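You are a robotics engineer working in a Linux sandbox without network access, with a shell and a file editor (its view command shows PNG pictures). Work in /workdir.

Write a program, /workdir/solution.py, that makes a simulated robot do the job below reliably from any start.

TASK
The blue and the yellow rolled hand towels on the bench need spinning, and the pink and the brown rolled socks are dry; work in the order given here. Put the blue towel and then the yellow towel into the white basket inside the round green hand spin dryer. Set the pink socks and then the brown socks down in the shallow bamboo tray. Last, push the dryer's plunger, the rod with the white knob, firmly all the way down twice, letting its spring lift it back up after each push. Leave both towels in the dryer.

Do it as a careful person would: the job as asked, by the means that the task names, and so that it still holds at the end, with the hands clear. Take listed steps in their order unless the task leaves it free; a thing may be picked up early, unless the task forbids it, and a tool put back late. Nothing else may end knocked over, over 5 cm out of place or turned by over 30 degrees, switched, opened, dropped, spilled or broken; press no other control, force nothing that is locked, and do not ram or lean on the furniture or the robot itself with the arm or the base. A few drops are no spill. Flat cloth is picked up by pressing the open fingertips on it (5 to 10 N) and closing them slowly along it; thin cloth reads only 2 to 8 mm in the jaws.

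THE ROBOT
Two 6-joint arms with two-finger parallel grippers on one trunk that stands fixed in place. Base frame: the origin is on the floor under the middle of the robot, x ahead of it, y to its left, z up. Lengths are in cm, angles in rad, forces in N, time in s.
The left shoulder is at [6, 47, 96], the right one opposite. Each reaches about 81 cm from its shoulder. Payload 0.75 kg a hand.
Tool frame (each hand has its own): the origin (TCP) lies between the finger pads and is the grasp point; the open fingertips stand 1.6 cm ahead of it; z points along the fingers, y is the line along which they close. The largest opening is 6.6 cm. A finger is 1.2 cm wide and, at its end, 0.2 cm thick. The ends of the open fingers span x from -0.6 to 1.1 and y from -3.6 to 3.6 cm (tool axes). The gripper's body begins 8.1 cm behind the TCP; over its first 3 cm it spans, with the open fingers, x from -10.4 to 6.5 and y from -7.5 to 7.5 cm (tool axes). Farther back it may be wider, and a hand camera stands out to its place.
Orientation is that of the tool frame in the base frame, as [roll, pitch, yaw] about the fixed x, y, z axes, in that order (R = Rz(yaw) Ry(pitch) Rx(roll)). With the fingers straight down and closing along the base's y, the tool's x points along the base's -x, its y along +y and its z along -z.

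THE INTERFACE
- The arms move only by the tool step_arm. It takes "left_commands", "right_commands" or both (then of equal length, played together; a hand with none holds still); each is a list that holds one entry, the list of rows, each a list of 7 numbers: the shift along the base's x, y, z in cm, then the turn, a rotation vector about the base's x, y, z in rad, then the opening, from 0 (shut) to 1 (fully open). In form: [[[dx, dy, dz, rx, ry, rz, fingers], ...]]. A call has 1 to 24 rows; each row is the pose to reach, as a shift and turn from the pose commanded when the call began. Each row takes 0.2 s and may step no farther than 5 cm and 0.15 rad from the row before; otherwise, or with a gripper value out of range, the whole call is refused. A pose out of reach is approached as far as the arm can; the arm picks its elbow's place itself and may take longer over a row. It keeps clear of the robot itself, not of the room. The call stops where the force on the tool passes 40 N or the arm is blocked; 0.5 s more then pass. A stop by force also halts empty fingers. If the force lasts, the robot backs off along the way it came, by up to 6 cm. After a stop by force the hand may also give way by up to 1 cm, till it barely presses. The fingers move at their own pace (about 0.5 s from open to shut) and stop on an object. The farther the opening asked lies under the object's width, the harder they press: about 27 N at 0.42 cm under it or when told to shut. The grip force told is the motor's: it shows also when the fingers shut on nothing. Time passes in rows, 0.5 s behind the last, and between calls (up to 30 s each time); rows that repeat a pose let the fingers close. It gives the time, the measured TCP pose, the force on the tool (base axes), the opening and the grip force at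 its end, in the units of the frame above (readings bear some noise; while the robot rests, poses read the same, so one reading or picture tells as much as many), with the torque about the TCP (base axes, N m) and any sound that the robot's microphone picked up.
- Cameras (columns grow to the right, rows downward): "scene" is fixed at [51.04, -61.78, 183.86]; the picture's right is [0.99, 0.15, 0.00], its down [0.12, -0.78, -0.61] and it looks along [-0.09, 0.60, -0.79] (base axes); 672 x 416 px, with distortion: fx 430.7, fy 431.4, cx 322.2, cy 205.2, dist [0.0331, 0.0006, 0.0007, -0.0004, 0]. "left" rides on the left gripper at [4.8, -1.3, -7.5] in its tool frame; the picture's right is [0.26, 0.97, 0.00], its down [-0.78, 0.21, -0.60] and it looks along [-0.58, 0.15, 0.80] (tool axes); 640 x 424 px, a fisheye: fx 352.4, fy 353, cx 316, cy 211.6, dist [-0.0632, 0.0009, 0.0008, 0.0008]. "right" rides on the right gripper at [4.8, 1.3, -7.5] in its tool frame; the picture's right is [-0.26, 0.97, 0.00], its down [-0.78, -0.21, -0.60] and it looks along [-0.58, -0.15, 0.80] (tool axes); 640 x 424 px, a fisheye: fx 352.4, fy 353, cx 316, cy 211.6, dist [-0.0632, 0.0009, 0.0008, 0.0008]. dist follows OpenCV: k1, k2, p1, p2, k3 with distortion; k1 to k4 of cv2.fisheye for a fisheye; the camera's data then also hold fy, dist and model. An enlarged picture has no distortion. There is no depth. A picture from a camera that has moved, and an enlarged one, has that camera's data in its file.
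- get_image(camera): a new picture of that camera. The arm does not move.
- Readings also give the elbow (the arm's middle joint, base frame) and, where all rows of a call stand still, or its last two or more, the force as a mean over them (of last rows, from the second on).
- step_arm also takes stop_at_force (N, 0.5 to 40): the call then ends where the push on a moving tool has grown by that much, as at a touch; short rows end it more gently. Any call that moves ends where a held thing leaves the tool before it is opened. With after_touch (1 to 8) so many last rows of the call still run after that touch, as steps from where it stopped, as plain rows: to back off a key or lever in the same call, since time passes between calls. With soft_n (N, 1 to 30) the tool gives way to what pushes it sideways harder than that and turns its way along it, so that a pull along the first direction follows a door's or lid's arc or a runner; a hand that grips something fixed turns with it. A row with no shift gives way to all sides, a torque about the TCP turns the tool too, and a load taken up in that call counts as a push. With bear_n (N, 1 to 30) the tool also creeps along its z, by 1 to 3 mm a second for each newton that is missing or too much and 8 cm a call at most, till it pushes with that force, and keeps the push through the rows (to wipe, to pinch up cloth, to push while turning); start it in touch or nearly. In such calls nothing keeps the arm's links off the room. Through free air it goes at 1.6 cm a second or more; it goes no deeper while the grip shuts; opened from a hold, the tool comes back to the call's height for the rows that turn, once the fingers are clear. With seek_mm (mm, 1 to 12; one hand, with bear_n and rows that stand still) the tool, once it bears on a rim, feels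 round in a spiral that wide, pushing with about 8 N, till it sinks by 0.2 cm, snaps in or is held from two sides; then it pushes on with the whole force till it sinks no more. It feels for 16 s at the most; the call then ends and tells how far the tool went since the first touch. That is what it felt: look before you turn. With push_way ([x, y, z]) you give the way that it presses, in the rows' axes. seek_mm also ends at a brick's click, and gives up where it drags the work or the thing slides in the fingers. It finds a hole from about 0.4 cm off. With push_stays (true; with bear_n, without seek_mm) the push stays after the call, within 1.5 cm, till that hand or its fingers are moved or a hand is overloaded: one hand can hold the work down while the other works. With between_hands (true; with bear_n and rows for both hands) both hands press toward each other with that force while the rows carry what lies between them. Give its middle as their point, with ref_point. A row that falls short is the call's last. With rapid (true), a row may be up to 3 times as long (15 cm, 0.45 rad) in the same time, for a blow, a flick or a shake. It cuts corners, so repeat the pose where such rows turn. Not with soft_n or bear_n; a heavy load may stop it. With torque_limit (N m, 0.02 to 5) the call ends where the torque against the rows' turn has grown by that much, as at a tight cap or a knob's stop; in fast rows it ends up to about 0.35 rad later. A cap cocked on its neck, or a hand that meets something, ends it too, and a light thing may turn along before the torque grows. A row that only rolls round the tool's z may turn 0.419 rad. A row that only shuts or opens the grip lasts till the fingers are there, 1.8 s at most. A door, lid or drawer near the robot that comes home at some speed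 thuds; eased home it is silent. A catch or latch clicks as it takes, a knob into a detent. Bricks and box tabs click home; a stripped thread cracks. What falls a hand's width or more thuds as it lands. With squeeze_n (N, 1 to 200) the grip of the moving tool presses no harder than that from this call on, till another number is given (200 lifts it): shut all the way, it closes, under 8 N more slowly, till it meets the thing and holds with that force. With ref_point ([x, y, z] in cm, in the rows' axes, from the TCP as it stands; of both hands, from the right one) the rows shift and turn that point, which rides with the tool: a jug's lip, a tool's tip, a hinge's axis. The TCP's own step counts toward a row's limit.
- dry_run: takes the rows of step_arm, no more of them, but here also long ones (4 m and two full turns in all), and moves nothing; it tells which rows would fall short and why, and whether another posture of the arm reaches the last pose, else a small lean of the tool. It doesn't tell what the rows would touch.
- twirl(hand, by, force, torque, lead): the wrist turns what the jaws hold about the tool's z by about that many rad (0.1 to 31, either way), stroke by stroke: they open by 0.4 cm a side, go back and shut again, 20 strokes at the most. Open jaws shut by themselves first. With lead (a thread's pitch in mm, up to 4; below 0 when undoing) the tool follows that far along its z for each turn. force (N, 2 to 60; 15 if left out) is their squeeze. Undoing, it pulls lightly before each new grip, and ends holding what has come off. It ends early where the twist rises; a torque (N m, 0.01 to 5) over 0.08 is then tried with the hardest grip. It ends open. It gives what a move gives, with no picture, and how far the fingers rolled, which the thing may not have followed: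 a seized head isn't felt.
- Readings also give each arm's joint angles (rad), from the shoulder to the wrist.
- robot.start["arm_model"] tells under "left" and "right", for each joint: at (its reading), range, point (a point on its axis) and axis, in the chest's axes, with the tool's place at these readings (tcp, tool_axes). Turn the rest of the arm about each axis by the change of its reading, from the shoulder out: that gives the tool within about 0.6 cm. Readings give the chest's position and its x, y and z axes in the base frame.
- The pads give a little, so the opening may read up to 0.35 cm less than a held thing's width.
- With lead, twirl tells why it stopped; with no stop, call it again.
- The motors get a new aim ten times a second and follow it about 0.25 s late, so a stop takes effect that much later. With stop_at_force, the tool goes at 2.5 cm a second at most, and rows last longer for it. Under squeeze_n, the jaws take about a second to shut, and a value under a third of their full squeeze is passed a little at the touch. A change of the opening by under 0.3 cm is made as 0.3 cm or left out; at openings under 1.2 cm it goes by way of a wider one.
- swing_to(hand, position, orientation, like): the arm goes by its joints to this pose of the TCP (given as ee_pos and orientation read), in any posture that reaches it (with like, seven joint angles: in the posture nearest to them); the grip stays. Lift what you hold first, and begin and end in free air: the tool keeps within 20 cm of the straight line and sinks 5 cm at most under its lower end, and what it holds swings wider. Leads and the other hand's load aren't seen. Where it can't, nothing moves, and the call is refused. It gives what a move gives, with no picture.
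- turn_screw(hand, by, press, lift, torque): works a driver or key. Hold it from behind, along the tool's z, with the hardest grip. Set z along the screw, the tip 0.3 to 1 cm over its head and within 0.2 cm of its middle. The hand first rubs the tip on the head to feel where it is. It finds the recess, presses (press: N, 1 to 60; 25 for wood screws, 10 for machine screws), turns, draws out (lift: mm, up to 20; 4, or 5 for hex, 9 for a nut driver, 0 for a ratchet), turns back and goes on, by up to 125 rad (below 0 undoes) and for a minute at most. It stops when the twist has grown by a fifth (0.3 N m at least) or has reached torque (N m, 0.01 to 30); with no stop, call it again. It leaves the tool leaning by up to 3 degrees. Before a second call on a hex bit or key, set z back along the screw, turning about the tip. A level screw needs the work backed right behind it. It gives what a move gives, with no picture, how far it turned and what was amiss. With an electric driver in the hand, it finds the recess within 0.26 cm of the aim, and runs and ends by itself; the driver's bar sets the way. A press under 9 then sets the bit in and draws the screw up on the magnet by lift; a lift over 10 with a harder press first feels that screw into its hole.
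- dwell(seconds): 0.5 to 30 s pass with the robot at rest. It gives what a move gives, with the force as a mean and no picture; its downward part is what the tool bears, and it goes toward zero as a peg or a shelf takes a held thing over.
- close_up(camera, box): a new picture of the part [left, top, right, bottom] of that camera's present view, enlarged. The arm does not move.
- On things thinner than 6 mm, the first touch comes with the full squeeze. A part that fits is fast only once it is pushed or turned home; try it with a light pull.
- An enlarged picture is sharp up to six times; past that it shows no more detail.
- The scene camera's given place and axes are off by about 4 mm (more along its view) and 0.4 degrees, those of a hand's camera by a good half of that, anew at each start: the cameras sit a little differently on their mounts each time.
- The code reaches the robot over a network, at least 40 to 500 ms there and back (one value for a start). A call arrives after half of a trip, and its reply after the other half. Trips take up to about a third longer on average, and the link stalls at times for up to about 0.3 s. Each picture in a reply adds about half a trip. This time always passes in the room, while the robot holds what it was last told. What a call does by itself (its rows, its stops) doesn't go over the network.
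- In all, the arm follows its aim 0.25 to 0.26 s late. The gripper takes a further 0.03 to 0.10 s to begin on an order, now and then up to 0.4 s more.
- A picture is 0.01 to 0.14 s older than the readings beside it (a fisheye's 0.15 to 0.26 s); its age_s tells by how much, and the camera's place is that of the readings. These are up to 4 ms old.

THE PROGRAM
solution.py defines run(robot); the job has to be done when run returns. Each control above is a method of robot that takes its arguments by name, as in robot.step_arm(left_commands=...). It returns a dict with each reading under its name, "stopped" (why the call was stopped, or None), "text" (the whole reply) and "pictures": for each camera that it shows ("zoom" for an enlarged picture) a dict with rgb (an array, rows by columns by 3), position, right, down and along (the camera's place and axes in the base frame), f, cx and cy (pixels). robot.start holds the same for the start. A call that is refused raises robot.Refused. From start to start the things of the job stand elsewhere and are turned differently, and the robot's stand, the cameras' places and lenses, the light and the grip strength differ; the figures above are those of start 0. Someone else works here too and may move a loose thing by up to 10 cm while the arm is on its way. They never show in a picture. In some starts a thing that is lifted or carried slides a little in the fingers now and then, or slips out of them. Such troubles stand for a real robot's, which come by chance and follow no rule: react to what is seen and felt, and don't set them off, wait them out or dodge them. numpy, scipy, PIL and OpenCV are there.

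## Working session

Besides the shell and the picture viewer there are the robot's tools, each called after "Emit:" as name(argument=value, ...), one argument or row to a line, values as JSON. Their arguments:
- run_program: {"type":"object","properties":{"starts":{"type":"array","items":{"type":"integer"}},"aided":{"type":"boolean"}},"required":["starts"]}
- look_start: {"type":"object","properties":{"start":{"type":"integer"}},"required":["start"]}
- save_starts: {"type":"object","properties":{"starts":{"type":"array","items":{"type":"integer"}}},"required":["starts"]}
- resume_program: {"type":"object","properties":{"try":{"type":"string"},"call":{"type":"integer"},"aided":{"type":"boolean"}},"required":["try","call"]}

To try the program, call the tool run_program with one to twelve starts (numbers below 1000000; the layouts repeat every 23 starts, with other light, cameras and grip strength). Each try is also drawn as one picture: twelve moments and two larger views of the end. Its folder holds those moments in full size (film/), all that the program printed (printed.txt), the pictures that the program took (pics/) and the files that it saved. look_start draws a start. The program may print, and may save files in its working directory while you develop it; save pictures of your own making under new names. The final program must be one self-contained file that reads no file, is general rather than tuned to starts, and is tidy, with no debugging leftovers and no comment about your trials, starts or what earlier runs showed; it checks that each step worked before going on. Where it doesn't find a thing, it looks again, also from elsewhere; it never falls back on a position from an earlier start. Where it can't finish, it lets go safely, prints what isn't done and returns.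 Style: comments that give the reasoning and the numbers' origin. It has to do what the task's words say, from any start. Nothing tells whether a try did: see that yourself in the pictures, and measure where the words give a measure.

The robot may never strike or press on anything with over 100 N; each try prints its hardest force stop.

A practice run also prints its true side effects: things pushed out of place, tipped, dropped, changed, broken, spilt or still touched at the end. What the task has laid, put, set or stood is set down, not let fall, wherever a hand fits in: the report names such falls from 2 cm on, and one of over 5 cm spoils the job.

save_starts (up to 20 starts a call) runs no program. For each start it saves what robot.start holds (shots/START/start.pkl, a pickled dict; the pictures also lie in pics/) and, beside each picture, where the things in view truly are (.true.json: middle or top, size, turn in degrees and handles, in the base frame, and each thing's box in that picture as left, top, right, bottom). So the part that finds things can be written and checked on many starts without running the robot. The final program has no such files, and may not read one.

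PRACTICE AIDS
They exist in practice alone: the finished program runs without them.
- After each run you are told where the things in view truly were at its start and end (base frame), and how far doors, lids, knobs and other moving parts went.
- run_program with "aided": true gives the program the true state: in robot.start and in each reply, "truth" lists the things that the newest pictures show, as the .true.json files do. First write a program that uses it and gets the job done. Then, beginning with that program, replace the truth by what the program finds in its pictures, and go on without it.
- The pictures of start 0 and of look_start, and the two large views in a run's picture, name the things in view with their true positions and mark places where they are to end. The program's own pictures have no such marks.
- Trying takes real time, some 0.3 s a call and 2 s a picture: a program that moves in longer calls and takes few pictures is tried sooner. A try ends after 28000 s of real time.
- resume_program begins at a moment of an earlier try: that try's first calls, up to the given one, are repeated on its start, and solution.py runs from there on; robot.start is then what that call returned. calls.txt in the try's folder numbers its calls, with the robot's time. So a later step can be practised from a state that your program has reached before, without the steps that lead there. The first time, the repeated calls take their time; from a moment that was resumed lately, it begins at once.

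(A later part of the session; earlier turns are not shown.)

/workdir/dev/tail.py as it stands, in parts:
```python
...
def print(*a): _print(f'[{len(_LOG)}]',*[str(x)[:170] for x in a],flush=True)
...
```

Emit:
run_program(
  starts=[324,325,326,327,328,329,330,331,332,333,334,335],
)

```text
start 324: the program ran to its end; ended at 243 s after 136 calls; force stops 0; side effects: none; picture: runs/043_start324/film.png
truly, at the start (base frame, cm): rolled hand towel middle [31.2, 7.9, 87.1], turned 45.0 degrees; hand spin dryer middle [40.5, -21.3, 95.0], turned -90.0 degrees; rolled hand towel middle [61.8, 2.8, 87.1], turned -126.0 degrees; rolled sock pair middle [33.3, 23.5, 87.7], turned -80.0 degrees; bamboo tray top [52.0, 25.0, 85.4], turned -90.0 degrees; rolled sock pair middle [31.8, 36.6, 87.7], turned -165.0 degrees; spinner plunger middle [40.5, -36.5, 105.5], slid to -0.0 (shut 0.0, open 7.0); hand spinner basket middle [40.5, -20.0, 94.7], turned to -0.0 degrees (shut 0.0, open 360.0); bamboo tray middle [52.0, 25.0, 85.9], turned -90.0 degrees
truly, at the end (base frame, cm): rolled hand towel middle [45.0, -22.8, 92.1]; hand spin dryer middle [40.5, -21.3, 95.0], turned -90.0 degrees; rolled hand towel middle [35.7, -17.0, 92.1]; rolled sock pair middle [51.5, 29.7, 88.3]; bamboo tray top [52.0, 25.0, 85.4], turned -90.0 degrees; rolled sock pair middle [52.6, 21.9, 88.3]; spinner plunger middle [40.5, -36.5, 105.5], slid to -0.0 (shut 0.0, open 7.0); hand spinner basket middle [40.5, -20.0, 94.7], turned to 36129.4 degrees (shut 0.0, open 360.0); bamboo tray middle [52.0, 25.0, 85.9], turned -90.0 degrees
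truly, parts that move: spinner plunger slides from 0 (shut) to 70 (open) mm: -0 at the start, -0 to 70 on the way, -0 at the end; hand spinner basket turns from 0 (shut) to 360 (open) degrees: -0 at the start, -0 to 36129.4 on the way, 36129.4 at the end; ultrasonic cleaner start button slides from 0 (shut) to 3 (open) mm: -0 at the start, -0 to -0 on the way, -0 at the end; hot towel cabinet switch turns from -10 (shut) to 10 (open) degrees: -10 at the start, -10 to -10 on the way, -10 at the end; hot towel cabinet door turns from 0 (shut) to 100 (open) degrees: 0 at the start, 0 to 0 on the way, 0 at the end; ultrasonic cleaner lid turns from 0 (shut) to 105 (open) degrees: -0 at the start, -0 to -0 on the way, -0 at the end
Done.

start 325: the program ran to its end; ended at 270 s after 147 calls; force stops 0; side effects: none; picture: runs/043_start325/film.png
truly, at the start (base frame, cm): rolled hand towel middle [41.7, 14.0, 87.1], turned -132.0 degrees; hand spin dryer middle [47.5, -21.4, 95.0], turned -86.0 degrees; rolled hand towel middle [61.4, 9.6, 87.1], turned 43.0 degrees; rolled sock pair middle [48.6, 26.3, 87.7], turned -92.0 degrees; bamboo tray top [62.0, 35.0, 85.4], turned -90.0 degrees; rolled sock pair middle [43.4, 39.4, 87.7], turned 8.0 degrees; spinner plunger middle [48.6, -36.6, 105.5], slid to -0.0 (shut 0.0, open 7.0); hand spinner basket middle [47.4, -20.1, 94.7], turned to -0.0 degrees (shut 0.0, open 360.0); wristwatch middle [50.0, -70.0, 85.5], turned 0.0 degrees
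truly, at the end (base frame, cm): rolled hand towel middle [44.2, -15.4, 92.1]; hand spin dryer middle [47.5, -21.4, 95.0], turned -86.0 degrees; rolled hand towel middle [52.5, -21.8, 92.1]; rolled sock pair middle [62.3, 30.0, 88.3]; rolled sock pair middle [62.3, 36.8, 88.2]; spinner plunger middle [48.6, -36.6, 105.5], slid to -0.0 (shut 0.0, open 7.0); hand spinner basket middle [47.4, -20.1, 94.7], turned to 36894.0 degrees (shut 0.0, open 360.0); wristwatch middle [50.0, -70.0, 85.5], turned 0.0 degrees
truly, parts that move: spinner plunger slides from 0 (shut) to 70 (open) mm: -0 at the start, -0 to 70 on the way, -0 at the end; hand spinner basket turns from 0 (shut) to 360 (open) degrees: -0 at the start, -0 to 36894 on the way, 36894 at the end; hot towel cabinet switch turns from -10 (shut) to 10 (open) degrees: -10 at the start, -10 to -10 on the way, -10 at the end; hot towel cabinet door turns from 0 (shut) to 100 (open) degrees: 0 at the start, 0 to 0 on the way, 0 at the end; ultrasonic cleaner start button slides from 0 (shut) to 3 (open) mm: -0 at the start, -0 to -0 on the way, -0 at the end; ultrasonic cleaner lid turns from 0 (shut) to 105 (open) degrees: -0 at the start, -0 to -0 on the way, -0 at the end
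Done.

start 326: the program ran to its end; ended at 233 s after 140 calls; force stops 2, the hardest at 40 N; side effects: none; picture: runs/043_start326/film.png
truly, at the start (base frame, cm): rolled hand towel middle [36.9, 6.8, 87.1], turned 110.0 degrees; hand spin dryer middle [40.5, -21.3, 95.0], turned -90.0 degrees; rolled hand towel middle [59.3, 6.6, 87.1], turned 63.0 degrees; rolled sock pair middle [32.2, 17.3, 87.7], turned -39.0 degrees; bamboo tray top [52.0, 25.0, 85.4], turned -90.0 degrees; rolled sock pair middle [34.2, 37.7, 87.7], turned 124.0 degrees; spinner plunger middle [40.5, -36.5, 105.5], slid to -0.0 (shut 0.0, open 7.0); hand spinner basket middle [40.5, -20.0, 94.7], turned to -0.0 degrees (shut 0.0, open 360.0); bamboo tray middle [52.0, 25.0, 85.9], turned -90.0 degrees
truly, at the end (base frame, cm): rolled hand towel middle [35.8, -20.2, 92.1]; hand spin dryer middle [40.5, -21.3, 95.0], turned -90.0 degrees; rolled hand towel middle [45.6, -21.3, 92.1]; rolled sock pair middle [53.1, 29.4, 88.3]; bamboo tray top [52.0, 25.0, 85.4], turned -90.0 degrees; rolled sock pair middle [52.0, 22.0, 88.3]; spinner plunger middle [40.6, -36.5, 105.5], slid to -0.0 (shut 0.0, open 7.0); hand spinner basket middle [40.5, -20.0, 94.7], turned to 35551.9 degrees (shut 0.0, open 360.0); bamboo tray middle [52.0, 25.0, 85.9], turned -90.0 degrees
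truly, parts that move: spinner plunger slides from 0 (shut) to 70 (open) mm: -0 at the start, -0 to 70 on the way, -0 at the end; hand spinner basket turns from 0 (shut) to 360 (open) degrees: -0 at the start, -3.4 to 35551.9 on the way, 35551.9 at the end; hot towel cabinet switch turns from -10 (shut) to 10 (open) degrees: -10 at the start, -10 to -10 on the way, -10 at the end; ultrasonic cleaner start button slides from 0 (shut) to 3 (open) mm: -0 at the start, -0 to -0 on the way, -0 at the end; hot towel cabinet door turns from 0 (shut) to 100 (open) degrees: 0 at the start, 0 to 0 on the way, 0 at the end; ultrasonic cleaner lid turns from 0 (shut) to 105 (open) degrees: -0 at the start, -0 to -0 on the way, -0 at the end
Done.

start 327: the program ran to its end; ended at 284 s after 151 calls; force stops 0; side effects: none; picture: runs/043_start327/film.png
truly, at the start (base frame, cm): rolled hand towel middle [38.0, -10.0, 87.1], turned 77.0 degrees; hand spin dryer middle [45.5, -36.3, 95.0], turned -90.0 degrees; rolled hand towel middle [65.1, -17.4, 87.1], turned 26.0 degrees; rolled sock pair middle [42.8, 6.3, 87.7], turned 161.0 degrees; bamboo tray top [57.0, 10.0, 85.4], turned -90.0 degrees; rolled sock pair middle [35.1, 20.7, 87.7], turned 90.0 degrees; spinner plunger middle [45.5, -51.5, 105.5], slid to -0.0 (shut 0.0, open 7.0); hand spinner basket middle [45.5, -35.0, 94.7], turned to -0.0 degrees (shut 0.0, open 360.0)
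truly, at the end (base frame, cm): rolled hand towel middle [47.6, -30.0, 92.1]; hand spin dryer middle [45.7, -36.4, 95.0], turned -90.0 degrees; rolled hand towel middle [48.0, -40.2, 92.2]; rolled sock pair middle [57.9, 5.9, 88.3]; rolled sock pair middle [57.4, 13.2, 88.3]; spinner plunger middle [45.6, -51.6, 105.5], slid to -0.0 (shut 0.0, open 7.0); hand spinner basket middle [45.7, -35.1, 94.7], turned to 34763.9 degrees (shut 0.0, open 360.0)
truly, parts that move: spinner plunger slides from 0 (shut) to 70 (open) mm: -0 at the start, -0 to 70 on the way, -0 at the end; hand spinner basket turns from 0 (shut) to 360 (open) degrees: -0 at the start, -0 to 34763.9 on the way, 34763.9 at the end; ultrasonic cleaner start button slides from 0 (shut) to 3 (open) mm: -0 at the start, -0 to -0 on the way, -0 at the end; hot towel cabinet door turns from 0 (shut) to 100 (open) degrees: 0 at the start, 0 to 0 on the way, 0 at the end; ultrasonic cleaner lid turns from 0 (shut) to 105 (open) degrees: -0 at the start, -0 to -0 on the way, -0 at the end; hot towel cabinet switch turns from -10 (shut) to 10 (open) degrees: -10 at the start, -10 to -10 on the way, -10 at the end
Done.

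start 328: the program ran to its end; ended at 265 s after 135 calls; force stops 0; side effects: none; picture: runs/043_start328/film.png
truly, at the start (base frame, cm): rolled hand towel middle [31.1, 7.1, 87.1], turned 13.0 degrees; hand spin dryer middle [40.5, -21.3, 95.0], turned -90.0 degrees; rolled hand towel middle [51.8, 8.2, 87.1], turned 58.0 degrees; rolled sock pair middle [33.4, 22.1, 87.7], turned 129.0 degrees; bamboo tray top [52.0, 25.0, 85.4], turned -90.0 degrees; rolled sock pair middle [33.1, 34.5, 87.7], turned -102.0 degrees; spinner plunger middle [40.5, -36.5, 105.5], slid to -0.0 (shut 0.0, open 7.0); hand spinner basket middle [40.5, -20.0, 94.7], turned to -0.0 degrees (shut 0.0, open 360.0); bamboo tray middle [52.0, 25.0, 85.9], turned -90.0 degrees
truly, at the end (base frame, cm): rolled hand towel middle [37.8, -15.0, 92.2]; hand spin dryer middle [40.5, -21.3, 95.0], turned -90.0 degrees; rolled hand towel middle [43.2, -25.0, 92.1]; rolled sock pair middle [52.0, 19.2, 88.3]; bamboo tray top [52.0, 25.0, 85.4], turned -90.0 degrees; rolled sock pair middle [52.0, 28.2, 88.3]; spinner plunger middle [40.5, -36.5, 105.5], slid to -0.0 (shut 0.0, open 7.0); hand spinner basket middle [40.5, -20.0, 94.7], turned to 34227.2 degrees (shut 0.0, open 360.0); bamboo tray middle [52.0, 25.0, 85.9], turned -90.0 degrees
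truly, parts that move: spinner plunger slides from 0 (shut) to 70 (open) mm: -0 at the start, -0 to 70 on the way, -0 at the end; hand spinner basket turns from 0 (shut) to 360 (open) degrees: -0 at the start, -0 to 34227.2 on the way, 34227.2 at the end; ultrasonic cleaner start button slides from 0 (shut) to 3 (open) mm: -0 at the start, -0 to -0 on the way, -0 at the end; hot towel cabinet door turns from 0 (shut) to 100 (open) degrees: 0 at the start, 0 to 0 on the way, 0 at the end; hot towel cabinet switch turns from -10 (shut) to 10 (open) degrees: -10 at the start, -10 to -10 on the way, -10 at the end
Done.

start 329: the program ran to its end; ended at 304 s after 148 calls; force stops 0; side effects: none; picture: runs/043_start329/film.png
truly, at the start (base frame, cm): rolled hand towel middle [42.2, -0.1, 87.1], turned 135.0 degrees; hand spin dryer middle [45.5, -26.3, 95.0], turned -90.0 degrees; rolled hand towel middle [57.1, 4.4, 87.1], turned 82.0 degrees; rolled sock pair middle [38.0, 19.8, 87.7], turned -89.0 degrees; bamboo tray top [57.0, 20.0, 85.4], turned -90.0 degrees; rolled sock pair middle [37.5, 30.6, 87.7], turned -41.0 degrees; spinner plunger middle [45.5, -41.5, 105.5], slid to -0.0 (shut 0.0, open 7.0); hand spinner basket middle [45.5, -25.0, 94.7], turned to -0.0 degrees (shut 0.0, open 360.0)
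truly, at the end (base frame, cm): rolled hand towel middle [42.4, -28.8, 92.1]; hand spin dryer middle [45.5, -26.3, 95.0], turned -90.0 degrees; rolled hand towel middle [47.5, -20.2, 92.1]; rolled sock pair middle [56.8, 15.1, 88.3]; bamboo tray top [57.0, 20.0, 85.4], turned -90.0 degrees; rolled sock pair middle [56.9, 22.6, 88.3]; spinner plunger middle [45.5, -41.5, 105.5], slid to -0.0 (shut 0.0, open 7.0); hand spinner basket middle [45.5, -25.0, 94.7], turned to 37401.1 degrees (shut 0.0, open 360.0)
truly, parts that move: spinner plunger slides from 0 (shut) to 70 (open) mm: -0 at the start, -0 to 70 on the way, -0 at the end; hand spinner basket turns from 0 (shut) to 360 (open) degrees: -0 at the start, -5.3 to 37401.1 on the way, 37401.1 at the end; toothbrush steriliser start button slides from 0 (shut) to 3 (open) mm: -0 at the start, -0 to -0 on the way, -0 at the end; toothbrush steriliser lid turns from 0 (shut) to 105 (open) degrees: -0 at the start, -0 to -0 on the way, -0 at the end; ultrasonic cleaner start button slides from 0 (shut) to 3 (open) mm: -0 at the start, -0 to -0 on the way, -0 at the end; heated roller switch turns from -10 (shut) to 10 (open) degrees: -10 at the start, -10 to -10 on the way, -10 at the end; hot towel cabinet switch turns from -10 (shut) to 10 (open) degrees: -10 at the start, -10 to -10 on the way, -10 at the end; hot towel cabinet door turns from 0 (shut) to 100 (open) degrees: 0 at the start, 0 to 0 on the way, 0 at the end
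deliver blue: the blue roll is no longer there
Done.

start 330: the program ran to its end; ended at 268 s after 142 calls; force stops 1, the hardest at 40 N; side effects: none; picture: runs/043_start330/film.png
truly, at the start (base frame, cm): rolled hand towel middle [33.9, 4.2, 87.1], turned -77.0 degrees; hand spin dryer middle [40.5, -21.3, 95.0], turned -90.0 degrees; rolled hand towel middle [52.0, 6.0, 87.1], turned -159.0 degrees; rolled sock pair middle [33.9, 14.4, 87.7], turned -94.0 degrees; bamboo tray top [52.0, 25.0, 85.4], turned -90.0 degrees; rolled sock pair middle [38.6, 24.6, 87.7], turned -20.0 degrees; spinner plunger middle [40.5, -36.5, 105.5], slid to -0.0 (shut 0.0, open 7.0); hand spinner basket middle [40.5, -20.0, 94.7], turned to -0.0 degrees (shut 0.0, open 360.0); bamboo tray middle [52.0, 25.0, 85.9], turned -90.0 degrees
truly, at the end (base frame, cm): rolled hand towel middle [36.2, -23.7, 92.1]; hand spin dryer middle [40.5, -21.3, 95.0], turned -90.0 degrees; rolled hand towel middle [45.9, -19.4, 92.1]; rolled sock pair middle [52.5, 30.6, 88.3]; bamboo tray top [52.0, 25.0, 85.4], turned -90.0 degrees; rolled sock pair middle [52.6, 22.9, 88.3]; spinner plunger middle [40.5, -36.5, 105.5], slid to -0.0 (shut 0.0, open 7.0); hand spinner basket middle [40.5, -20.0, 94.7], turned to 33502.0 degrees (shut 0.0, open 360.0); bamboo tray middle [52.0, 25.0, 85.9], turned -90.0 degrees
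truly, parts that move: spinner plunger slides from 0 (shut) to 70 (open) mm: -0 at the start, -0 to 70 on the way, -0 at the end; hand spinner basket turns from 0 (shut) to 360 (open) degrees: -0 at the start, -0.1 to 33502 on the way, 33502 at the end; ultrasonic cleaner start button slides from 0 (shut) to 3 (open) mm: -0 at the start, -0 to -0 on the way, -0 at the end; hot towel cabinet door turns from 0 (shut) to 100 (open) degrees: 0 at the start, 0 to 0 on the way, 0 at the end; hot towel cabinet switch turns from -10 (shut) to 10 (open) degrees: -10 at the start, -10 to -10 on the way, -10 at the end; ultrasonic cleaner lid turns from 0 (shut) to 105 (open) degrees: -0 at the start, -0 to -0 on the way, -0 at the end
Done.

start 331: the program ran to its end; ended at 207 s after 128 calls; force stops 1, the hardest at 40 N; side effects: none; picture: runs/043_start331/film.png
truly, at the start (base frame, cm): rolled hand towel middle [34.5, -5.1, 87.1], turned 91.0 degrees; hand spin dryer middle [40.5, -31.3, 95.0], turned -90.0 degrees; rolled hand towel middle [54.1, -4.1, 87.1], turned 120.0 degrees; rolled sock pair middle [37.2, 6.0, 87.7], turned 91.0 degrees; bamboo tray top [52.0, 15.0, 85.4], turned -90.0 degrees; rolled sock pair middle [38.1, 17.9, 87.7], turned -62.0 degrees; spinner plunger middle [40.5, -46.5, 105.5], slid to -0.0 (shut 0.0, open 7.0); hand spinner basket middle [40.5, -30.0, 94.7], turned to -0.0 degrees (shut 0.0, open 360.0)
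truly, at the end (base frame, cm): rolled hand towel middle [35.0, -28.5, 92.1]; hand spin dryer middle [40.5, -31.3, 95.0], turned -90.0 degrees; rolled hand towel middle [45.9, -31.5, 92.2]; rolled sock pair middle [52.6, 19.8, 88.3]; bamboo tray top [52.0, 15.0, 85.4], turned -90.0 degrees; rolled sock pair middle [52.0, 11.3, 88.3]; spinner plunger middle [40.5, -46.5, 105.5], slid to -0.0 (shut 0.0, open 7.0); hand spinner basket middle [40.5, -30.0, 94.7], turned to 34022.4 degrees (shut 0.0, open 360.0)
truly, parts that move: spinner plunger slides from 0 (shut) to 70 (open) mm: -0 at the start, -0 to 70 on the way, -0 at the end; hand spinner basket turns from 0 (shut) to 360 (open) degrees: -0 at the start, -0.5 to 34022.4 on the way, 34022.4 at the end; hot towel cabinet switch turns from -10 (shut) to 10 (open) degrees: -10 at the start, -10 to -10 on the way, -10 at the end; hot towel cabinet door turns from 0 (shut) to 100 (open) degrees: 0 at the start, 0 to 0 on the way, 0 at the end; ultrasonic cleaner start button slides from 0 (shut) to 3 (open) mm: -0 at the start, -0 to -0 on the way, -0 at the end; ultrasonic cleaner lid turns from 0 (shut) to 105 (open) degrees: -0 at the start, -0 to -0 on the way, -0 at the end
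deliver blue: the blue roll lies otherwise than planned
Done.

start 332: the program ran to its end; ended at 258 s after 148 calls; force stops 0; side effects: none; picture: runs/043_start332/film.png
truly, at the start (base frame, cm): rolled hand towel middle [49.5, 2.5, 87.1], turned 25.0 degrees; hand spin dryer middle [52.7, -29.2, 95.0], turned 87.0 degrees; rolled hand towel middle [61.6, 1.5, 87.1], turned -145.0 degrees; rolled sock pair middle [53.3, 18.4, 87.7], turned 178.0 degrees; bamboo tray top [67.0, 20.0, 85.4], turned -90.0 degrees; rolled sock pair middle [51.4, 34.8, 87.7], turned -97.0 degrees; spinner plunger middle [53.3, -14.0, 105.5], slid to -0.0 (shut 0.0, open 7.0); hand spinner basket middle [52.6, -30.5, 94.7], turned to -0.0 degrees (shut 0.0, open 360.0)
truly, at the end (base frame, cm): rolled hand towel middle [56.5, -33.9, 92.1]; hand spin dryer middle [52.7, -29.0, 95.0], turned 86.0 degrees; rolled sock pair middle [66.4, 16.0, 88.3]; bamboo tray top [67.0, 20.0, 85.4], turned -90.0 degrees; rolled sock pair middle [66.6, 24.1, 88.3]; spinner plunger middle [53.7, -13.8, 105.5], slid to -0.0 (shut 0.0, open 7.0); hand spinner basket middle [52.7, -30.3, 94.7], turned to 40333.1 degrees (shut 0.0, open 360.0)
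truly, parts that move: spinner plunger slides from 0 (shut) to 70 (open) mm: -0 at the start, -0 to 70 on the way, -0 at the end; hand spinner basket turns from 0 (shut) to 360 (open) degrees: -0 at the start, -7.9 to 40333.1 on the way, 40333.1 at the end; hot towel cabinet switch turns from -10 (shut) to 10 (open) degrees: -10 at the start, -10 to -10 on the way, -10 at the end; ultrasonic cleaner start button slides from 0 (shut) to 3 (open) mm: -0 at the start, -0 to -0 on the way, -0 at the end; hot towel cabinet door turns from 0 (shut) to 100 (open) degrees: 0 at the start, 0 to 0 on the way, 0 at the end
Done.

start 333: the program ran to its end; ended at 349 s after 160 calls; force stops 0; side effects: none; picture: runs/043_start333/film.png
truly, at the start (base frame, cm): rolled hand towel middle [42.2, 16.7, 87.1], turned 83.0 degrees; hand spin dryer middle [45.5, -6.3, 95.0], turned -90.0 degrees; rolled hand towel middle [69.7, 21.2, 87.1], turned -16.0 degrees; rolled sock pair middle [39.0, 31.6, 87.7], turned 140.0 degrees; bamboo tray top [57.0, 40.0, 85.4], turned -90.0 degrees; rolled sock pair middle [36.9, 43.2, 87.7], turned 116.0 degrees; spinner plunger middle [45.5, -21.5, 105.5], slid to -0.0 (shut 0.0, open 7.0); wristwatch middle [45.0, -65.0, 85.5], turned 0.0 degrees; bamboo tray middle [57.0, 40.0, 85.9], turned -90.0 degrees
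truly, at the end (base frame, cm): rolled hand towel middle [40.2, -6.6, 92.1]; hand spin dryer middle [45.5, -6.3, 95.0], turned -90.0 degrees; rolled hand towel middle [50.8, -7.0, 92.1]; rolled sock pair middle [57.0, 36.3, 88.3]; bamboo tray top [57.0, 40.0, 85.4], turned -90.0 degrees; rolled sock pair middle [57.1, 43.5, 88.3]; spinner plunger middle [45.5, -21.5, 105.5], slid to -0.0 (shut 0.0, open 7.0); wristwatch middle [45.0, -65.0, 85.5], turned 0.0 degrees; bamboo tray middle [57.0, 40.0, 85.9], turned -90.0 degrees
truly, parts that move: spinner plunger slides from 0 (shut) to 70 (open) mm: -0 at the start, -0 to 70 on the way, -0 at the end; hand spinner basket turns from 0 (shut) to 360 (open) degrees: -0 at the start, -0 to 38985 on the way, 38985 at the end; hot towel cabinet switch turns from -10 (shut) to 10 (open) degrees: -10 at the start, -10 to -10 on the way, -10 at the end; ultrasonic cleaner start button slides from 0 (shut) to 3 (open) mm: -0 at the start, -0 to -0 on the way, -0 at the end; hot towel cabinet door turns from 0 (shut) to 100 (open) degrees: 0 at the start, 0 to 0 on the way, 0 at the end; ultrasonic cleaner lid turns from 0 (shut) to 105 (open) degrees: -0 at the start, -0 to -0 on the way, -0 at the end
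Done.

start 334: the program ran to its end; ended at 265 s after 139 calls; force stops 0; side effects: none; picture: runs/043_start334/film.png
truly, at the start (base frame, cm): rolled hand towel middle [38.6, 6.9, 87.1], turned -144.0 degrees; hand spin dryer middle [40.5, -21.3, 95.0], turned -90.0 degrees; rolled hand towel middle [58.5, 6.7, 87.1], turned -46.0 degrees; rolled sock pair middle [37.8, 19.1, 87.7], turned 92.0 degrees; bamboo tray top [52.0, 25.0, 85.4], turned -90.0 degrees; rolled sock pair middle [36.1, 29.1, 87.7], turned 68.0 degrees; spinner plunger middle [40.5, -36.5, 105.5], slid to -0.0 (shut 0.0, open 7.0); hand spinner basket middle [40.5, -20.0, 94.7], turned to -0.0 degrees (shut 0.0, open 360.0); bamboo tray middle [52.0, 25.0, 85.9], turned -90.0 degrees
truly, at the end (base frame, cm): rolled hand towel middle [45.2, -16.9, 92.1]; hand spin dryer middle [40.5, -21.3, 95.0], turned -90.0 degrees; rolled hand towel middle [38.6, -25.2, 92.1]; rolled sock pair middle [51.1, 28.8, 88.3]; bamboo tray top [52.0, 25.0, 85.4], turned -90.0 degrees; rolled sock pair middle [51.5, 21.9, 88.3]; spinner plunger middle [40.5, -36.5, 105.5], slid to -0.0 (shut 0.0, open 7.0); hand spinner basket middle [40.5, -20.0, 94.7], turned to 32378.3 degrees (shut 0.0, open 360.0); bamboo tray middle [52.0, 25.0, 85.9], turned -90.0 degrees
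truly, parts that move: spinner plunger slides from 0 (shut) to 70 (open) mm: -0 at the start, -0 to 70 on the way, -0 at the end; hand spinner basket turns from 0 (shut) to 360 (open) degrees: -0 at the start, -0 to 32378.3 on the way, 32378.3 at the end; hot towel cabinet switch turns from -10 (shut) to 10 (open) degrees: -10 at the start, -10 to -10 on the way, -10 at the end; hot towel cabinet door turns from 0 (shut) to 100 (open) degrees: 0 at the start, 0 to 0 on the way, 0 at the end; ultrasonic cleaner start button slides from 0 (shut) to 3 (open) mm: -0 at the start, -0 to -0 on the way, -0 at the end; ultrasonic cleaner lid turns from 0 (shut) to 105 (open) degrees: -0 at the start, -0 to -0 on the way, -0 at the end
Done.

start 335: the program ran to its end; ended at 271 s after 159 calls; force stops 0; side effects: none; picture: runs/043_start335/film.png
truly, at the start (base frame, cm): rolled hand towel middle [44.5, 16.2, 87.1], turned 59.0 degrees; hand spin dryer middle [40.5, -11.3, 95.0], turned -90.0 degrees; rolled hand towel middle [63.1, 15.9, 87.1], turned -145.0 degrees; rolled sock pair middle [30.4, 32.3, 87.7], turned 3.0 degrees; bamboo tray top [52.0, 35.0, 85.4], turned -90.0 degrees; rolled sock pair middle [32.6, 45.6, 87.7], turned -157.0 degrees; spinner plunger middle [40.5, -26.5, 105.5], slid to -0.0 (shut 0.0, open 7.0); wristwatch middle [40.0, -70.0, 85.5], turned 0.0 degrees; hand spinner basket middle [40.5, -10.0, 94.7], turned to -0.0 degrees (shut 0.0, open 360.0)
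truly, at the end (base frame, cm): rolled hand towel middle [42.0, -4.7, 92.1]; hand spin dryer middle [40.5, -11.3, 95.0], turned -90.0 degrees; rolled hand towel middle [38.9, -14.8, 92.1]; rolled sock pair middle [52.8, 30.4, 88.3]; bamboo tray top [52.0, 35.0, 85.4], turned -90.0 degrees; rolled sock pair middle [52.2, 37.7, 88.3]; spinner plunger middle [40.5, -26.5, 105.5], slid to -0.0 (shut 0.0, open 7.0); wristwatch middle [40.0, -70.0, 85.5], turned 0.0 degrees; hand spinner basket middle [40.5, -10.0, 94.7], turned to 36593.0 degrees (shut 0.0, open 360.0); bamboo tray middle [52.0, 35.0, 85.9], turned -90.0 degrees
truly, parts that move: spinner plunger slides from 0 (shut) to 70 (open) mm: -0 at the start, -0 to 70 on the way, -0 at the end; hand spinner basket turns from 0 (shut) to 360 (open) degrees: -0 at the start, -0 to 36593 on the way, 36593 at the end; hot towel cabinet door turns from 0 (shut) to 100 (open) degrees: 0 at the start, 0 to 0 on the way, 0 at the end; hot towel cabinet switch turns from -10 (shut) to 10 (open) degrees: -10 at the start, -10 to -10 on the way, -10 at the end; ultrasonic cleaner start button slides from 0 (shut) to 3 (open) mm: -0 at the start, -0 to -0 on the way, -0 at the end; ultrasonic cleaner lid turns from 0 (shut) to 105 (open) degrees: -0 at the start, -0 to -0 on the way, -0 at the end
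deliver yellow: the yellow roll lies otherwise than planned
Done.
```

View /workdir/runs/043_start332/film.png

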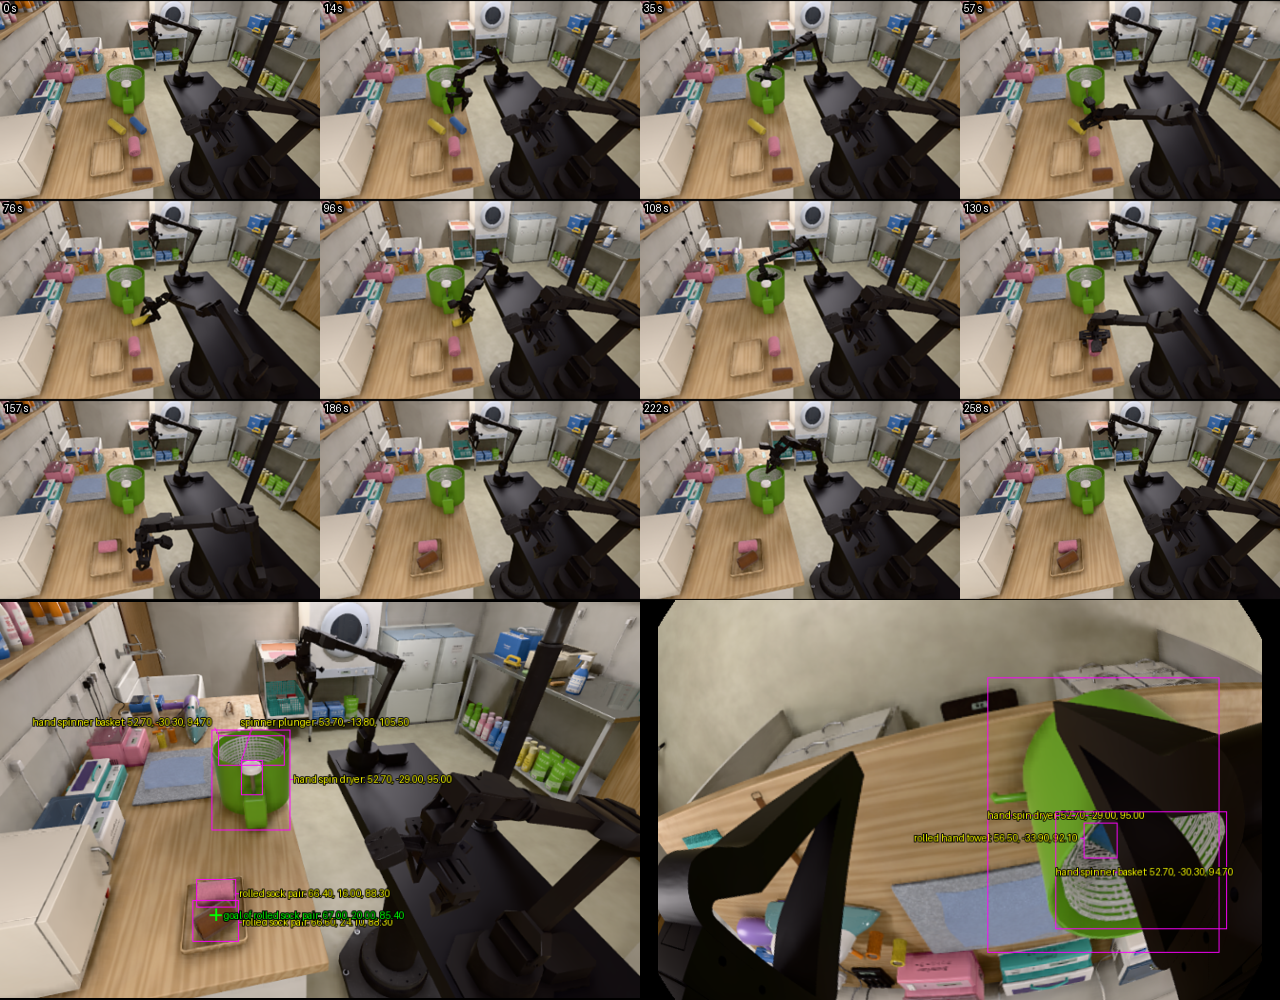

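```bash
cd /workdir; cmp solution.py dev/solution_run042.py && echo same; ls runs/043_start332/pics | grep png | tr '\n' ' '; echo; for s in 326 330 331; do echo "== $s"; grep -n -i -E "stop" runs/043_start$s/calls.txt | cut -c1-220 | head -20; echo ...; tail -45 runs/043_start$s/calls.txt | cut -c1-160; done; echo "== 315"; sed -n 30,70p runs/042_start315/calls.txt | cut -c1-200
```

```text
same
000_left.png 000_right.png 000_scene.png 001_scene.png 002_zoom.png 003_zoom.png 006_right.png 009_right.png 011_right.png 018_zoom.png 019_right.png 028_right.png 029_zoom.png 030_zoom.png 034_left.png 037_left.png 039_left.png 046_zoom.png 047_left.png 053_zoom.png 057_right.png 060_right.png 067_zoom.png 068_right.png 077_right.png 078_zoom.png 079_zoom.png 080_zoom.png 084_left.png 086_left.png 094_zoom.png 095_left.png 102_left.png 103_zoom.png 104_zoom.png 105_zoom.png 108_left.png 110_left.png 117_zoom.png 118_left.png 125_left.png 126_zoom.png 127_zoom.png 132_right.png 151_right.png 174_right.png 175_zoom.png 177_right.png 
== 326
...
96 165.1 s get_image
97 166.6 s step_arm
98 167.9 s step_arm
99 168.9 s step_arm
100 170.7 s step_arm
101 173.6 s step_arm
102 173.7 s get_image
103 174.2 s close_up
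104 174.7 s close_up
105 177.6 s step_arm
106 180.6 s step_arm
107 180.7 s get_image
108 183.9 s step_arm
109 185.2 s step_arm
110 188.2 s step_arm
111 191.2 s step_arm
112 192.6 s step_arm
113 194.0 s step_arm
114 195.0 s step_arm
115 195.9 s step_arm
116 196.9 s step_arm
117 197.9 s step_arm
118 198.9 s step_arm
119 200.1 s step_arm
120 202.5 s step_arm
121 203.7 s step_arm
122 203.7 s get_image
123 206.8 s step_arm
124 208.0 s step_arm
125 211.0 s step_arm
126 214.0 s step_arm
127 215.4 s step_arm
128 216.8 s step_arm
129 217.7 s step_arm
130 218.5 s step_arm
131 219.5 s step_arm
132 220.5 s step_arm
133 221.7 s step_arm
134 224.2 s step_arm
135 225.4 s step_arm
136 225.5 s get_image
137 226.1 s close_up
138 228.7 s step_arm
139 228.8 s get_image
140 233.2 s step_arm
== 330
...
98 189.7 s step_arm
99 191.5 s step_arm
100 194.5 s step_arm
101 194.8 s get_image
102 195.6 s close_up
103 196.2 s close_up
104 199.2 s step_arm
105 202.3 s step_arm
106 202.6 s get_image
107 206.6 s step_arm
108 208.1 s step_arm
109 213.5 s step_arm
110 215.0 s step_arm
111 216.6 s step_arm
112 218.0 s step_arm
113 219.2 s step_arm
114 220.3 s step_arm
115 221.5 s step_arm
116 222.7 s step_arm
117 223.9 s step_arm
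118 225.4 s step_arm
119 227.9 s step_arm
120 229.3 s step_arm
121 230.7 s step_arm
122 230.9 s get_image
123 234.9 s step_arm
124 236.8 s step_arm
125 242.0 s step_arm
126 243.5 s step_arm
127 245.1 s step_arm
128 246.3 s step_arm
129 247.4 s step_arm
130 248.6 s step_arm
131 249.7 s step_arm
132 250.9 s step_arm
133 252.0 s step_arm
134 253.2 s step_arm
135 256.2 s step_arm
136 257.7 s step_arm
137 259.1 s step_arm
138 259.4 s get_image
139 260.2 s close_up
140 263.1 s step_arm
141 263.3 s get_image
142 268.0 s step_arm
== 331
...
84 137.8 s step_arm
85 137.9 s close_up
86 138.6 s get_image
87 140.9 s step_arm
88 142.5 s step_arm
89 143.9 s step_arm
90 145.5 s step_arm
91 148.7 s step_arm
92 148.8 s get_image
93 149.5 s close_up
94 150.1 s close_up
95 153.7 s step_arm
96 156.3 s step_arm
97 156.4 s get_image
98 159.8 s step_arm
99 161.0 s step_arm
100 164.0 s step_arm
101 167.0 s step_arm
102 168.4 s step_arm
103 169.9 s step_arm
104 170.9 s step_arm
105 171.8 s step_arm
106 172.8 s step_arm
107 173.8 s step_arm
108 175.1 s step_arm
109 177.5 s step_arm
110 179.5 s step_arm
111 179.6 s get_image
112 183.1 s step_arm
113 184.3 s step_arm
114 189.5 s step_arm
115 190.8 s step_arm
116 192.2 s step_arm
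117 193.2 s step_arm
118 194.2 s step_arm
119 195.2 s step_arm
120 196.2 s step_arm
121 199.0 s step_arm
122 200.2 s step_arm
123 201.3 s step_arm
124 201.4 s get_image
125 201.8 s close_up
126 204.0 s step_arm
127 204.1 s get_image
128 206.9 s step_arm
== 315
30 58.7 s step_arm
31 58.9 s get_image
32 60.9 s step_arm
33 63.7 s step_arm
34 64.8 s step_arm
35 66.4 s step_arm
36 67.2 s step_arm
37 67.3 s close_up
38 71.2 s step_arm
39 71.3 s get_image
40 73.2 s step_arm
41 73.4 s get_image
42 75.3 s step_arm
43 77.9 s step_arm
44 79.8 s step_arm
45 82.1 s step_arm
46 82.2 s close_up
47 82.7 s get_image
48 84.5 s step_arm
49 85.9 s step_arm
50 87.0 s step_arm
51 88.6 s step_arm
52 88.7 s close_up
53 95.4 s step_arm
54 100.4 s step_arm
55 100.5 s get_image
56 102.4 s step_arm
57 102.5 s get_image
58 104.7 s step_arm
59 107.8 s step_arm
60 109.7 s step_arm
61 113.7 s step_arm
62 113.9 s close_up
63 114.5 s get_image
64 118.4 s step_arm
65 120.0 s step_arm
66 121.1 s step_arm
67 122.1 s step_arm
68 123.8 s step_arm
69 126.6 s step_arm
70 130.4 s step_arm
```

```bash
cd /workdir; python3 - <<'E'
from PIL import Image, ImageDraw
def sheet(paths,out,cols,w=640,h=424):
    rows=(len(paths)+cols-1)//cols
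    S=Image.new('RGB',(cols*w,rows*h))
    for i,p in enumerate(paths):
        im=Image.open(p).convert('RGB'); im.thumbnail((w,h))
        ImageDraw.Draw(im).text((4,4),p.split('runs/')[1],fill=(255,255,0))
        S.paste(im,((i%cols)*w,(i//cols)*h))
    S.save(out)
a='runs/043_start332/pics/'
sheet([a+'077_right.png',a+'177_right.png'],'dev/chk332.png',2)
b='runs/042_start315/pics/'
sheet([b+n+'.png' for n in ['038_left','040_left','047_zoom','050_left','052_left','058_zoom','059_left','065_zoom']],'dev/chk315.png',3,w=520,h=345)
E
grep -n "isn't in the fingers" -B22 -A10 solution.py | cut -c1-130 | head -150
```

```text
1588-
1589-    def close_on(self, colour, arm, grasp):
1590-        """Bring the open fingers round the roll, shut them and lift it."""
1591-        if apart(arm.pose[0], grasp.poised[0]) > 0.6:
1592-            arm.move_to(grasp.poised)
1593-        if not arm.settle_at(grasp.pose, 0.5) and np.linalg.norm(arm.pose[0] - grasp.pose[0]) > 1.2:
1594-            raise Setback(f"the fingers don't get round the {colour} roll")
1595-        if np.linalg.norm(grasp.shut[0] - grasp.pose[0]) > 0.4:
1596-            # Sprung lightly against the bench, the lower finger stays there while the upper one comes down.
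1597-            arm.move_to(grasp.shut)
1598-        arm.colour, arm.hold = colour, grasp.hold
1599-        arm.set_fingers(0.0)
1600-        self.check_hold(arm)
1601-        arm.move_to(grasp.hover, 2.0)
1602-        self.check_hold(arm)
1603-
1604-    def check_hold(self, arm):
1605-        """Squeezed, a roll keeps a third of its width at least; empty fingers shut all the way."""
1606-        if arm.colour and arm.width < 0.2 * ROLL_SIZE[arm.colour][0]:
1607-            colour, arm.colour = arm.colour, None
1608-            self.bench.rolls[colour] = lying_roll(colour, arm.pose[0], bearing(arm.pose[1][:, 0]))
1609-            self.bench.unsure.add(colour)
1610:            raise Setback(f"the {colour} roll isn't in the fingers")
1611-
1612-    def lay_down(self, arm, release):
1613-        """Lower the held roll onto its floor, open there, and rise clear of it."""
1614-        colour = arm.colour
1615-        if release.cost > HOPELESS:
1616-            raise Setback(f"the place for the {colour} roll isn't free")
1617-        arm.travel_to(release.above, self.bench.obstacles(arm), 2.0)
1618-        self.check_hold(arm)
1619-        if not arm.settle_at(release.pose, 0.6) and arm.pose[0][2] > release.pose[0][2] + 1.5:
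1620-            raise Setback(f"something is in the {colour} roll's way")
```

View /workdir/dev/chk332.png

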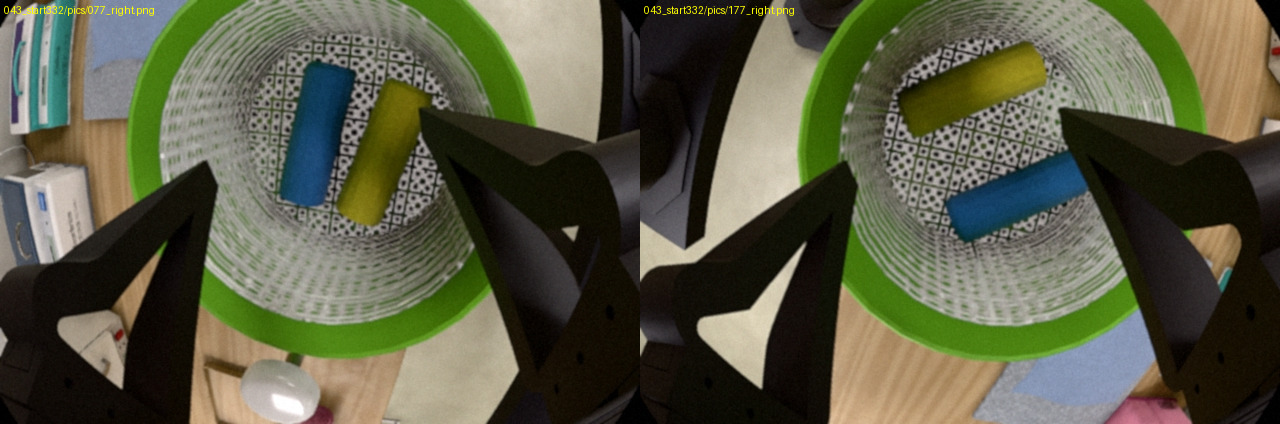

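View /workdir/dev/chk315.png

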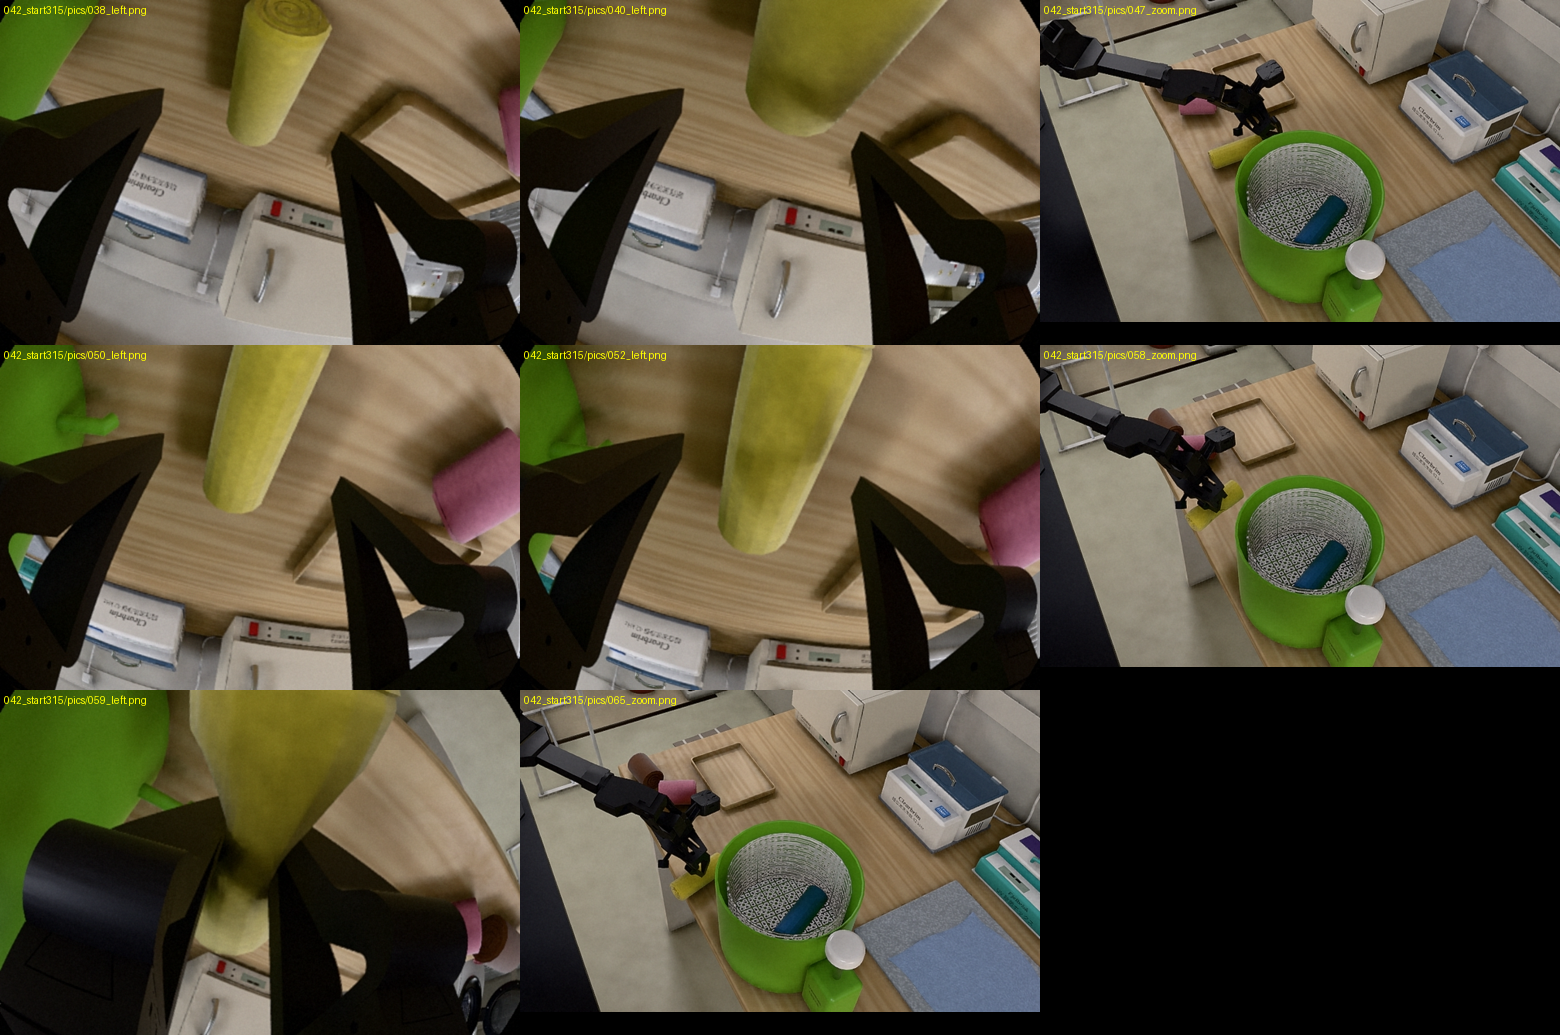

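```bash
cd /workdir; sed -n 1,64p runs/042_start315/calls.txt | tr '\n' ';'; echo; cat runs/042_start315/pics/040_left.json | head -c 600; echo
cp solution.py dev/solution_final.py
cat > solution.py <<'E'
def run(robot):
    s = robot.start
    for k in ("t", "stopped", "left_ee_pos", "left_width", "left_wrist_force", "right_ee_pos", "right_width", "right_wrist_force"):
        print(k, s.get(k))
E
```

```text
1 0.1 s get_image;2 0.9 s close_up;3 1.4 s close_up;4 6.2 s step_arm;5 6.4 s get_image;6 14.0 s step_arm;7 14.2 s get_image;8 16.2 s step_arm;9 16.4 s get_image;10 18.4 s step_arm;11 21.4 s step_arm;12 23.2 s step_arm;13 27.8 s step_arm;14 27.9 s close_up;15 28.4 s get_image;16 31.9 s step_arm;17 33.6 s step_arm;18 34.6 s step_arm;19 35.8 s step_arm;20 39.0 s step_arm;21 43.7 s step_arm;22 43.8 s get_image;23 44.2 s close_up;24 45.5 s close_up;25 49.8 s step_arm;26 52.6 s step_arm;27 52.8 s get_image;28 56.6 s step_arm;29 56.8 s get_image;30 58.7 s step_arm;31 58.9 s get_image;32 60.9 s step_arm;33 63.7 s step_arm;34 64.8 s step_arm;35 66.4 s step_arm;36 67.2 s step_arm;37 67.3 s close_up;38 71.2 s step_arm;39 71.3 s get_image;40 73.2 s step_arm;41 73.4 s get_image;42 75.3 s step_arm;43 77.9 s step_arm;44 79.8 s step_arm;45 82.1 s step_arm;46 82.2 s close_up;47 82.7 s get_image;48 84.5 s step_arm;49 85.9 s step_arm;50 87.0 s step_arm;51 88.6 s step_arm;52 88.7 s close_up;53 95.4 s step_arm;54 100.4 s step_arm;55 100.5 s get_image;56 102.4 s step_arm;57 102.5 s get_image;58 104.7 s step_arm;59 107.8 s step_arm;60 109.7 s step_arm;61 113.7 s step_arm;62 113.9 s close_up;63 114.5 s get_image;64 118.4 s step_arm;
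{"position": [51.03, 9.82, 93.96], "right": [-0.2455, 0.9481, -0.2024], "down": [0.2394, 0.2615, 0.935], "along": [0.9394, 0.1812, -0.2912], "f": 352.4, "cx": 316.0, "cy": 211.6, "fy": 353.0, "dist": [-0.0632, 0.0009, 0.0008, 0.0008], "model": "fisheye", "age_s": 0.19}
```

Emit:
resume_program(
  try="043_start326",
  call=119,
)

```text
start 326: the program ran to its end; ended at 200 s after 0 calls; force stops 1, the hardest at 40 N; side effects: spinner plunger is still touched; picture: runs/044_start326/film.png
truly, at the start (base frame, cm): rolled hand towel middle [36.9, 6.8, 87.1], turned 110.0 degrees; hand spin dryer middle [40.5, -21.3, 95.0], turned -90.0 degrees; rolled hand towel middle [59.3, 6.6, 87.1], turned 63.0 degrees; rolled sock pair middle [32.2, 17.3, 87.7], turned -39.0 degrees; bamboo tray top [52.0, 25.0, 85.4], turned -90.0 degrees; rolled sock pair middle [34.2, 37.7, 87.7], turned 124.0 degrees; spinner plunger middle [40.5, -36.5, 105.5], slid to -0.0 (shut 0.0, open 7.0); hand spinner basket middle [40.5, -20.0, 94.7], turned to -0.0 degrees (shut 0.0, open 360.0); bamboo tray middle [52.0, 25.0, 85.9], turned -90.0 degrees
truly, at the end (base frame, cm): rolled hand towel middle [45.5, -21.5, 92.1]; hand spin dryer middle [40.5, -21.3, 95.0], turned -90.0 degrees; rolled hand towel middle [35.7, -17.4, 92.1]; rolled sock pair middle [53.1, 29.4, 88.3]; rolled sock pair middle [52.0, 22.0, 88.3]; spinner plunger middle [40.6, -36.5, 99.5], slid to 5.97 (shut 0.0, open 7.0); hand spinner basket middle [40.5, -20.0, 94.7], turned to 18204.2 degrees (shut 0.0, open 360.0); ironing pad middle [67.0, -45.0, 85.6], turned -90.0 degrees; handkerchief middle [67.4, -45.3, 86.3], its own corners [[55.4, -34.5, 86.5], [56.1, -56.1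, 86.4], [78.2, -55.4, 86.3], [77.2, -34.0, 86.9]], 100% lying open; bamboo tray middle [52.0, 25.0, 85.9], turned -90.0 degrees
truly, parts that move: spinner plunger slides from 0 (shut) to 70 (open) mm: -0 at the start, -0 to 70 on the way, 59.7 at the end; hand spinner basket turns from 0 (shut) to 360 (open) degrees: -0 at the start, -3.4 to 18204.2 on the way, 18204.2 at the end; hot towel cabinet door turns from 0 (shut) to 100 (open) degrees: 0 at the start, 0 to 0 on the way, 0 at the end
t 200.1
stopped stopped in row 2 (right hand): the force on the tool passed its limit at 40 N (the readings are from after the stop); the commanded pose is now the measured one
left_ee_pos [29.66, 47.23, 115.88]
left_width 6.45
left_wrist_force [1.4, 0.7, 0.2]
right_ee_pos [40.33, -37.1, 103.36]
right_width 0.11
right_wrist_force [-9.5, -2.3, 13.4]
```

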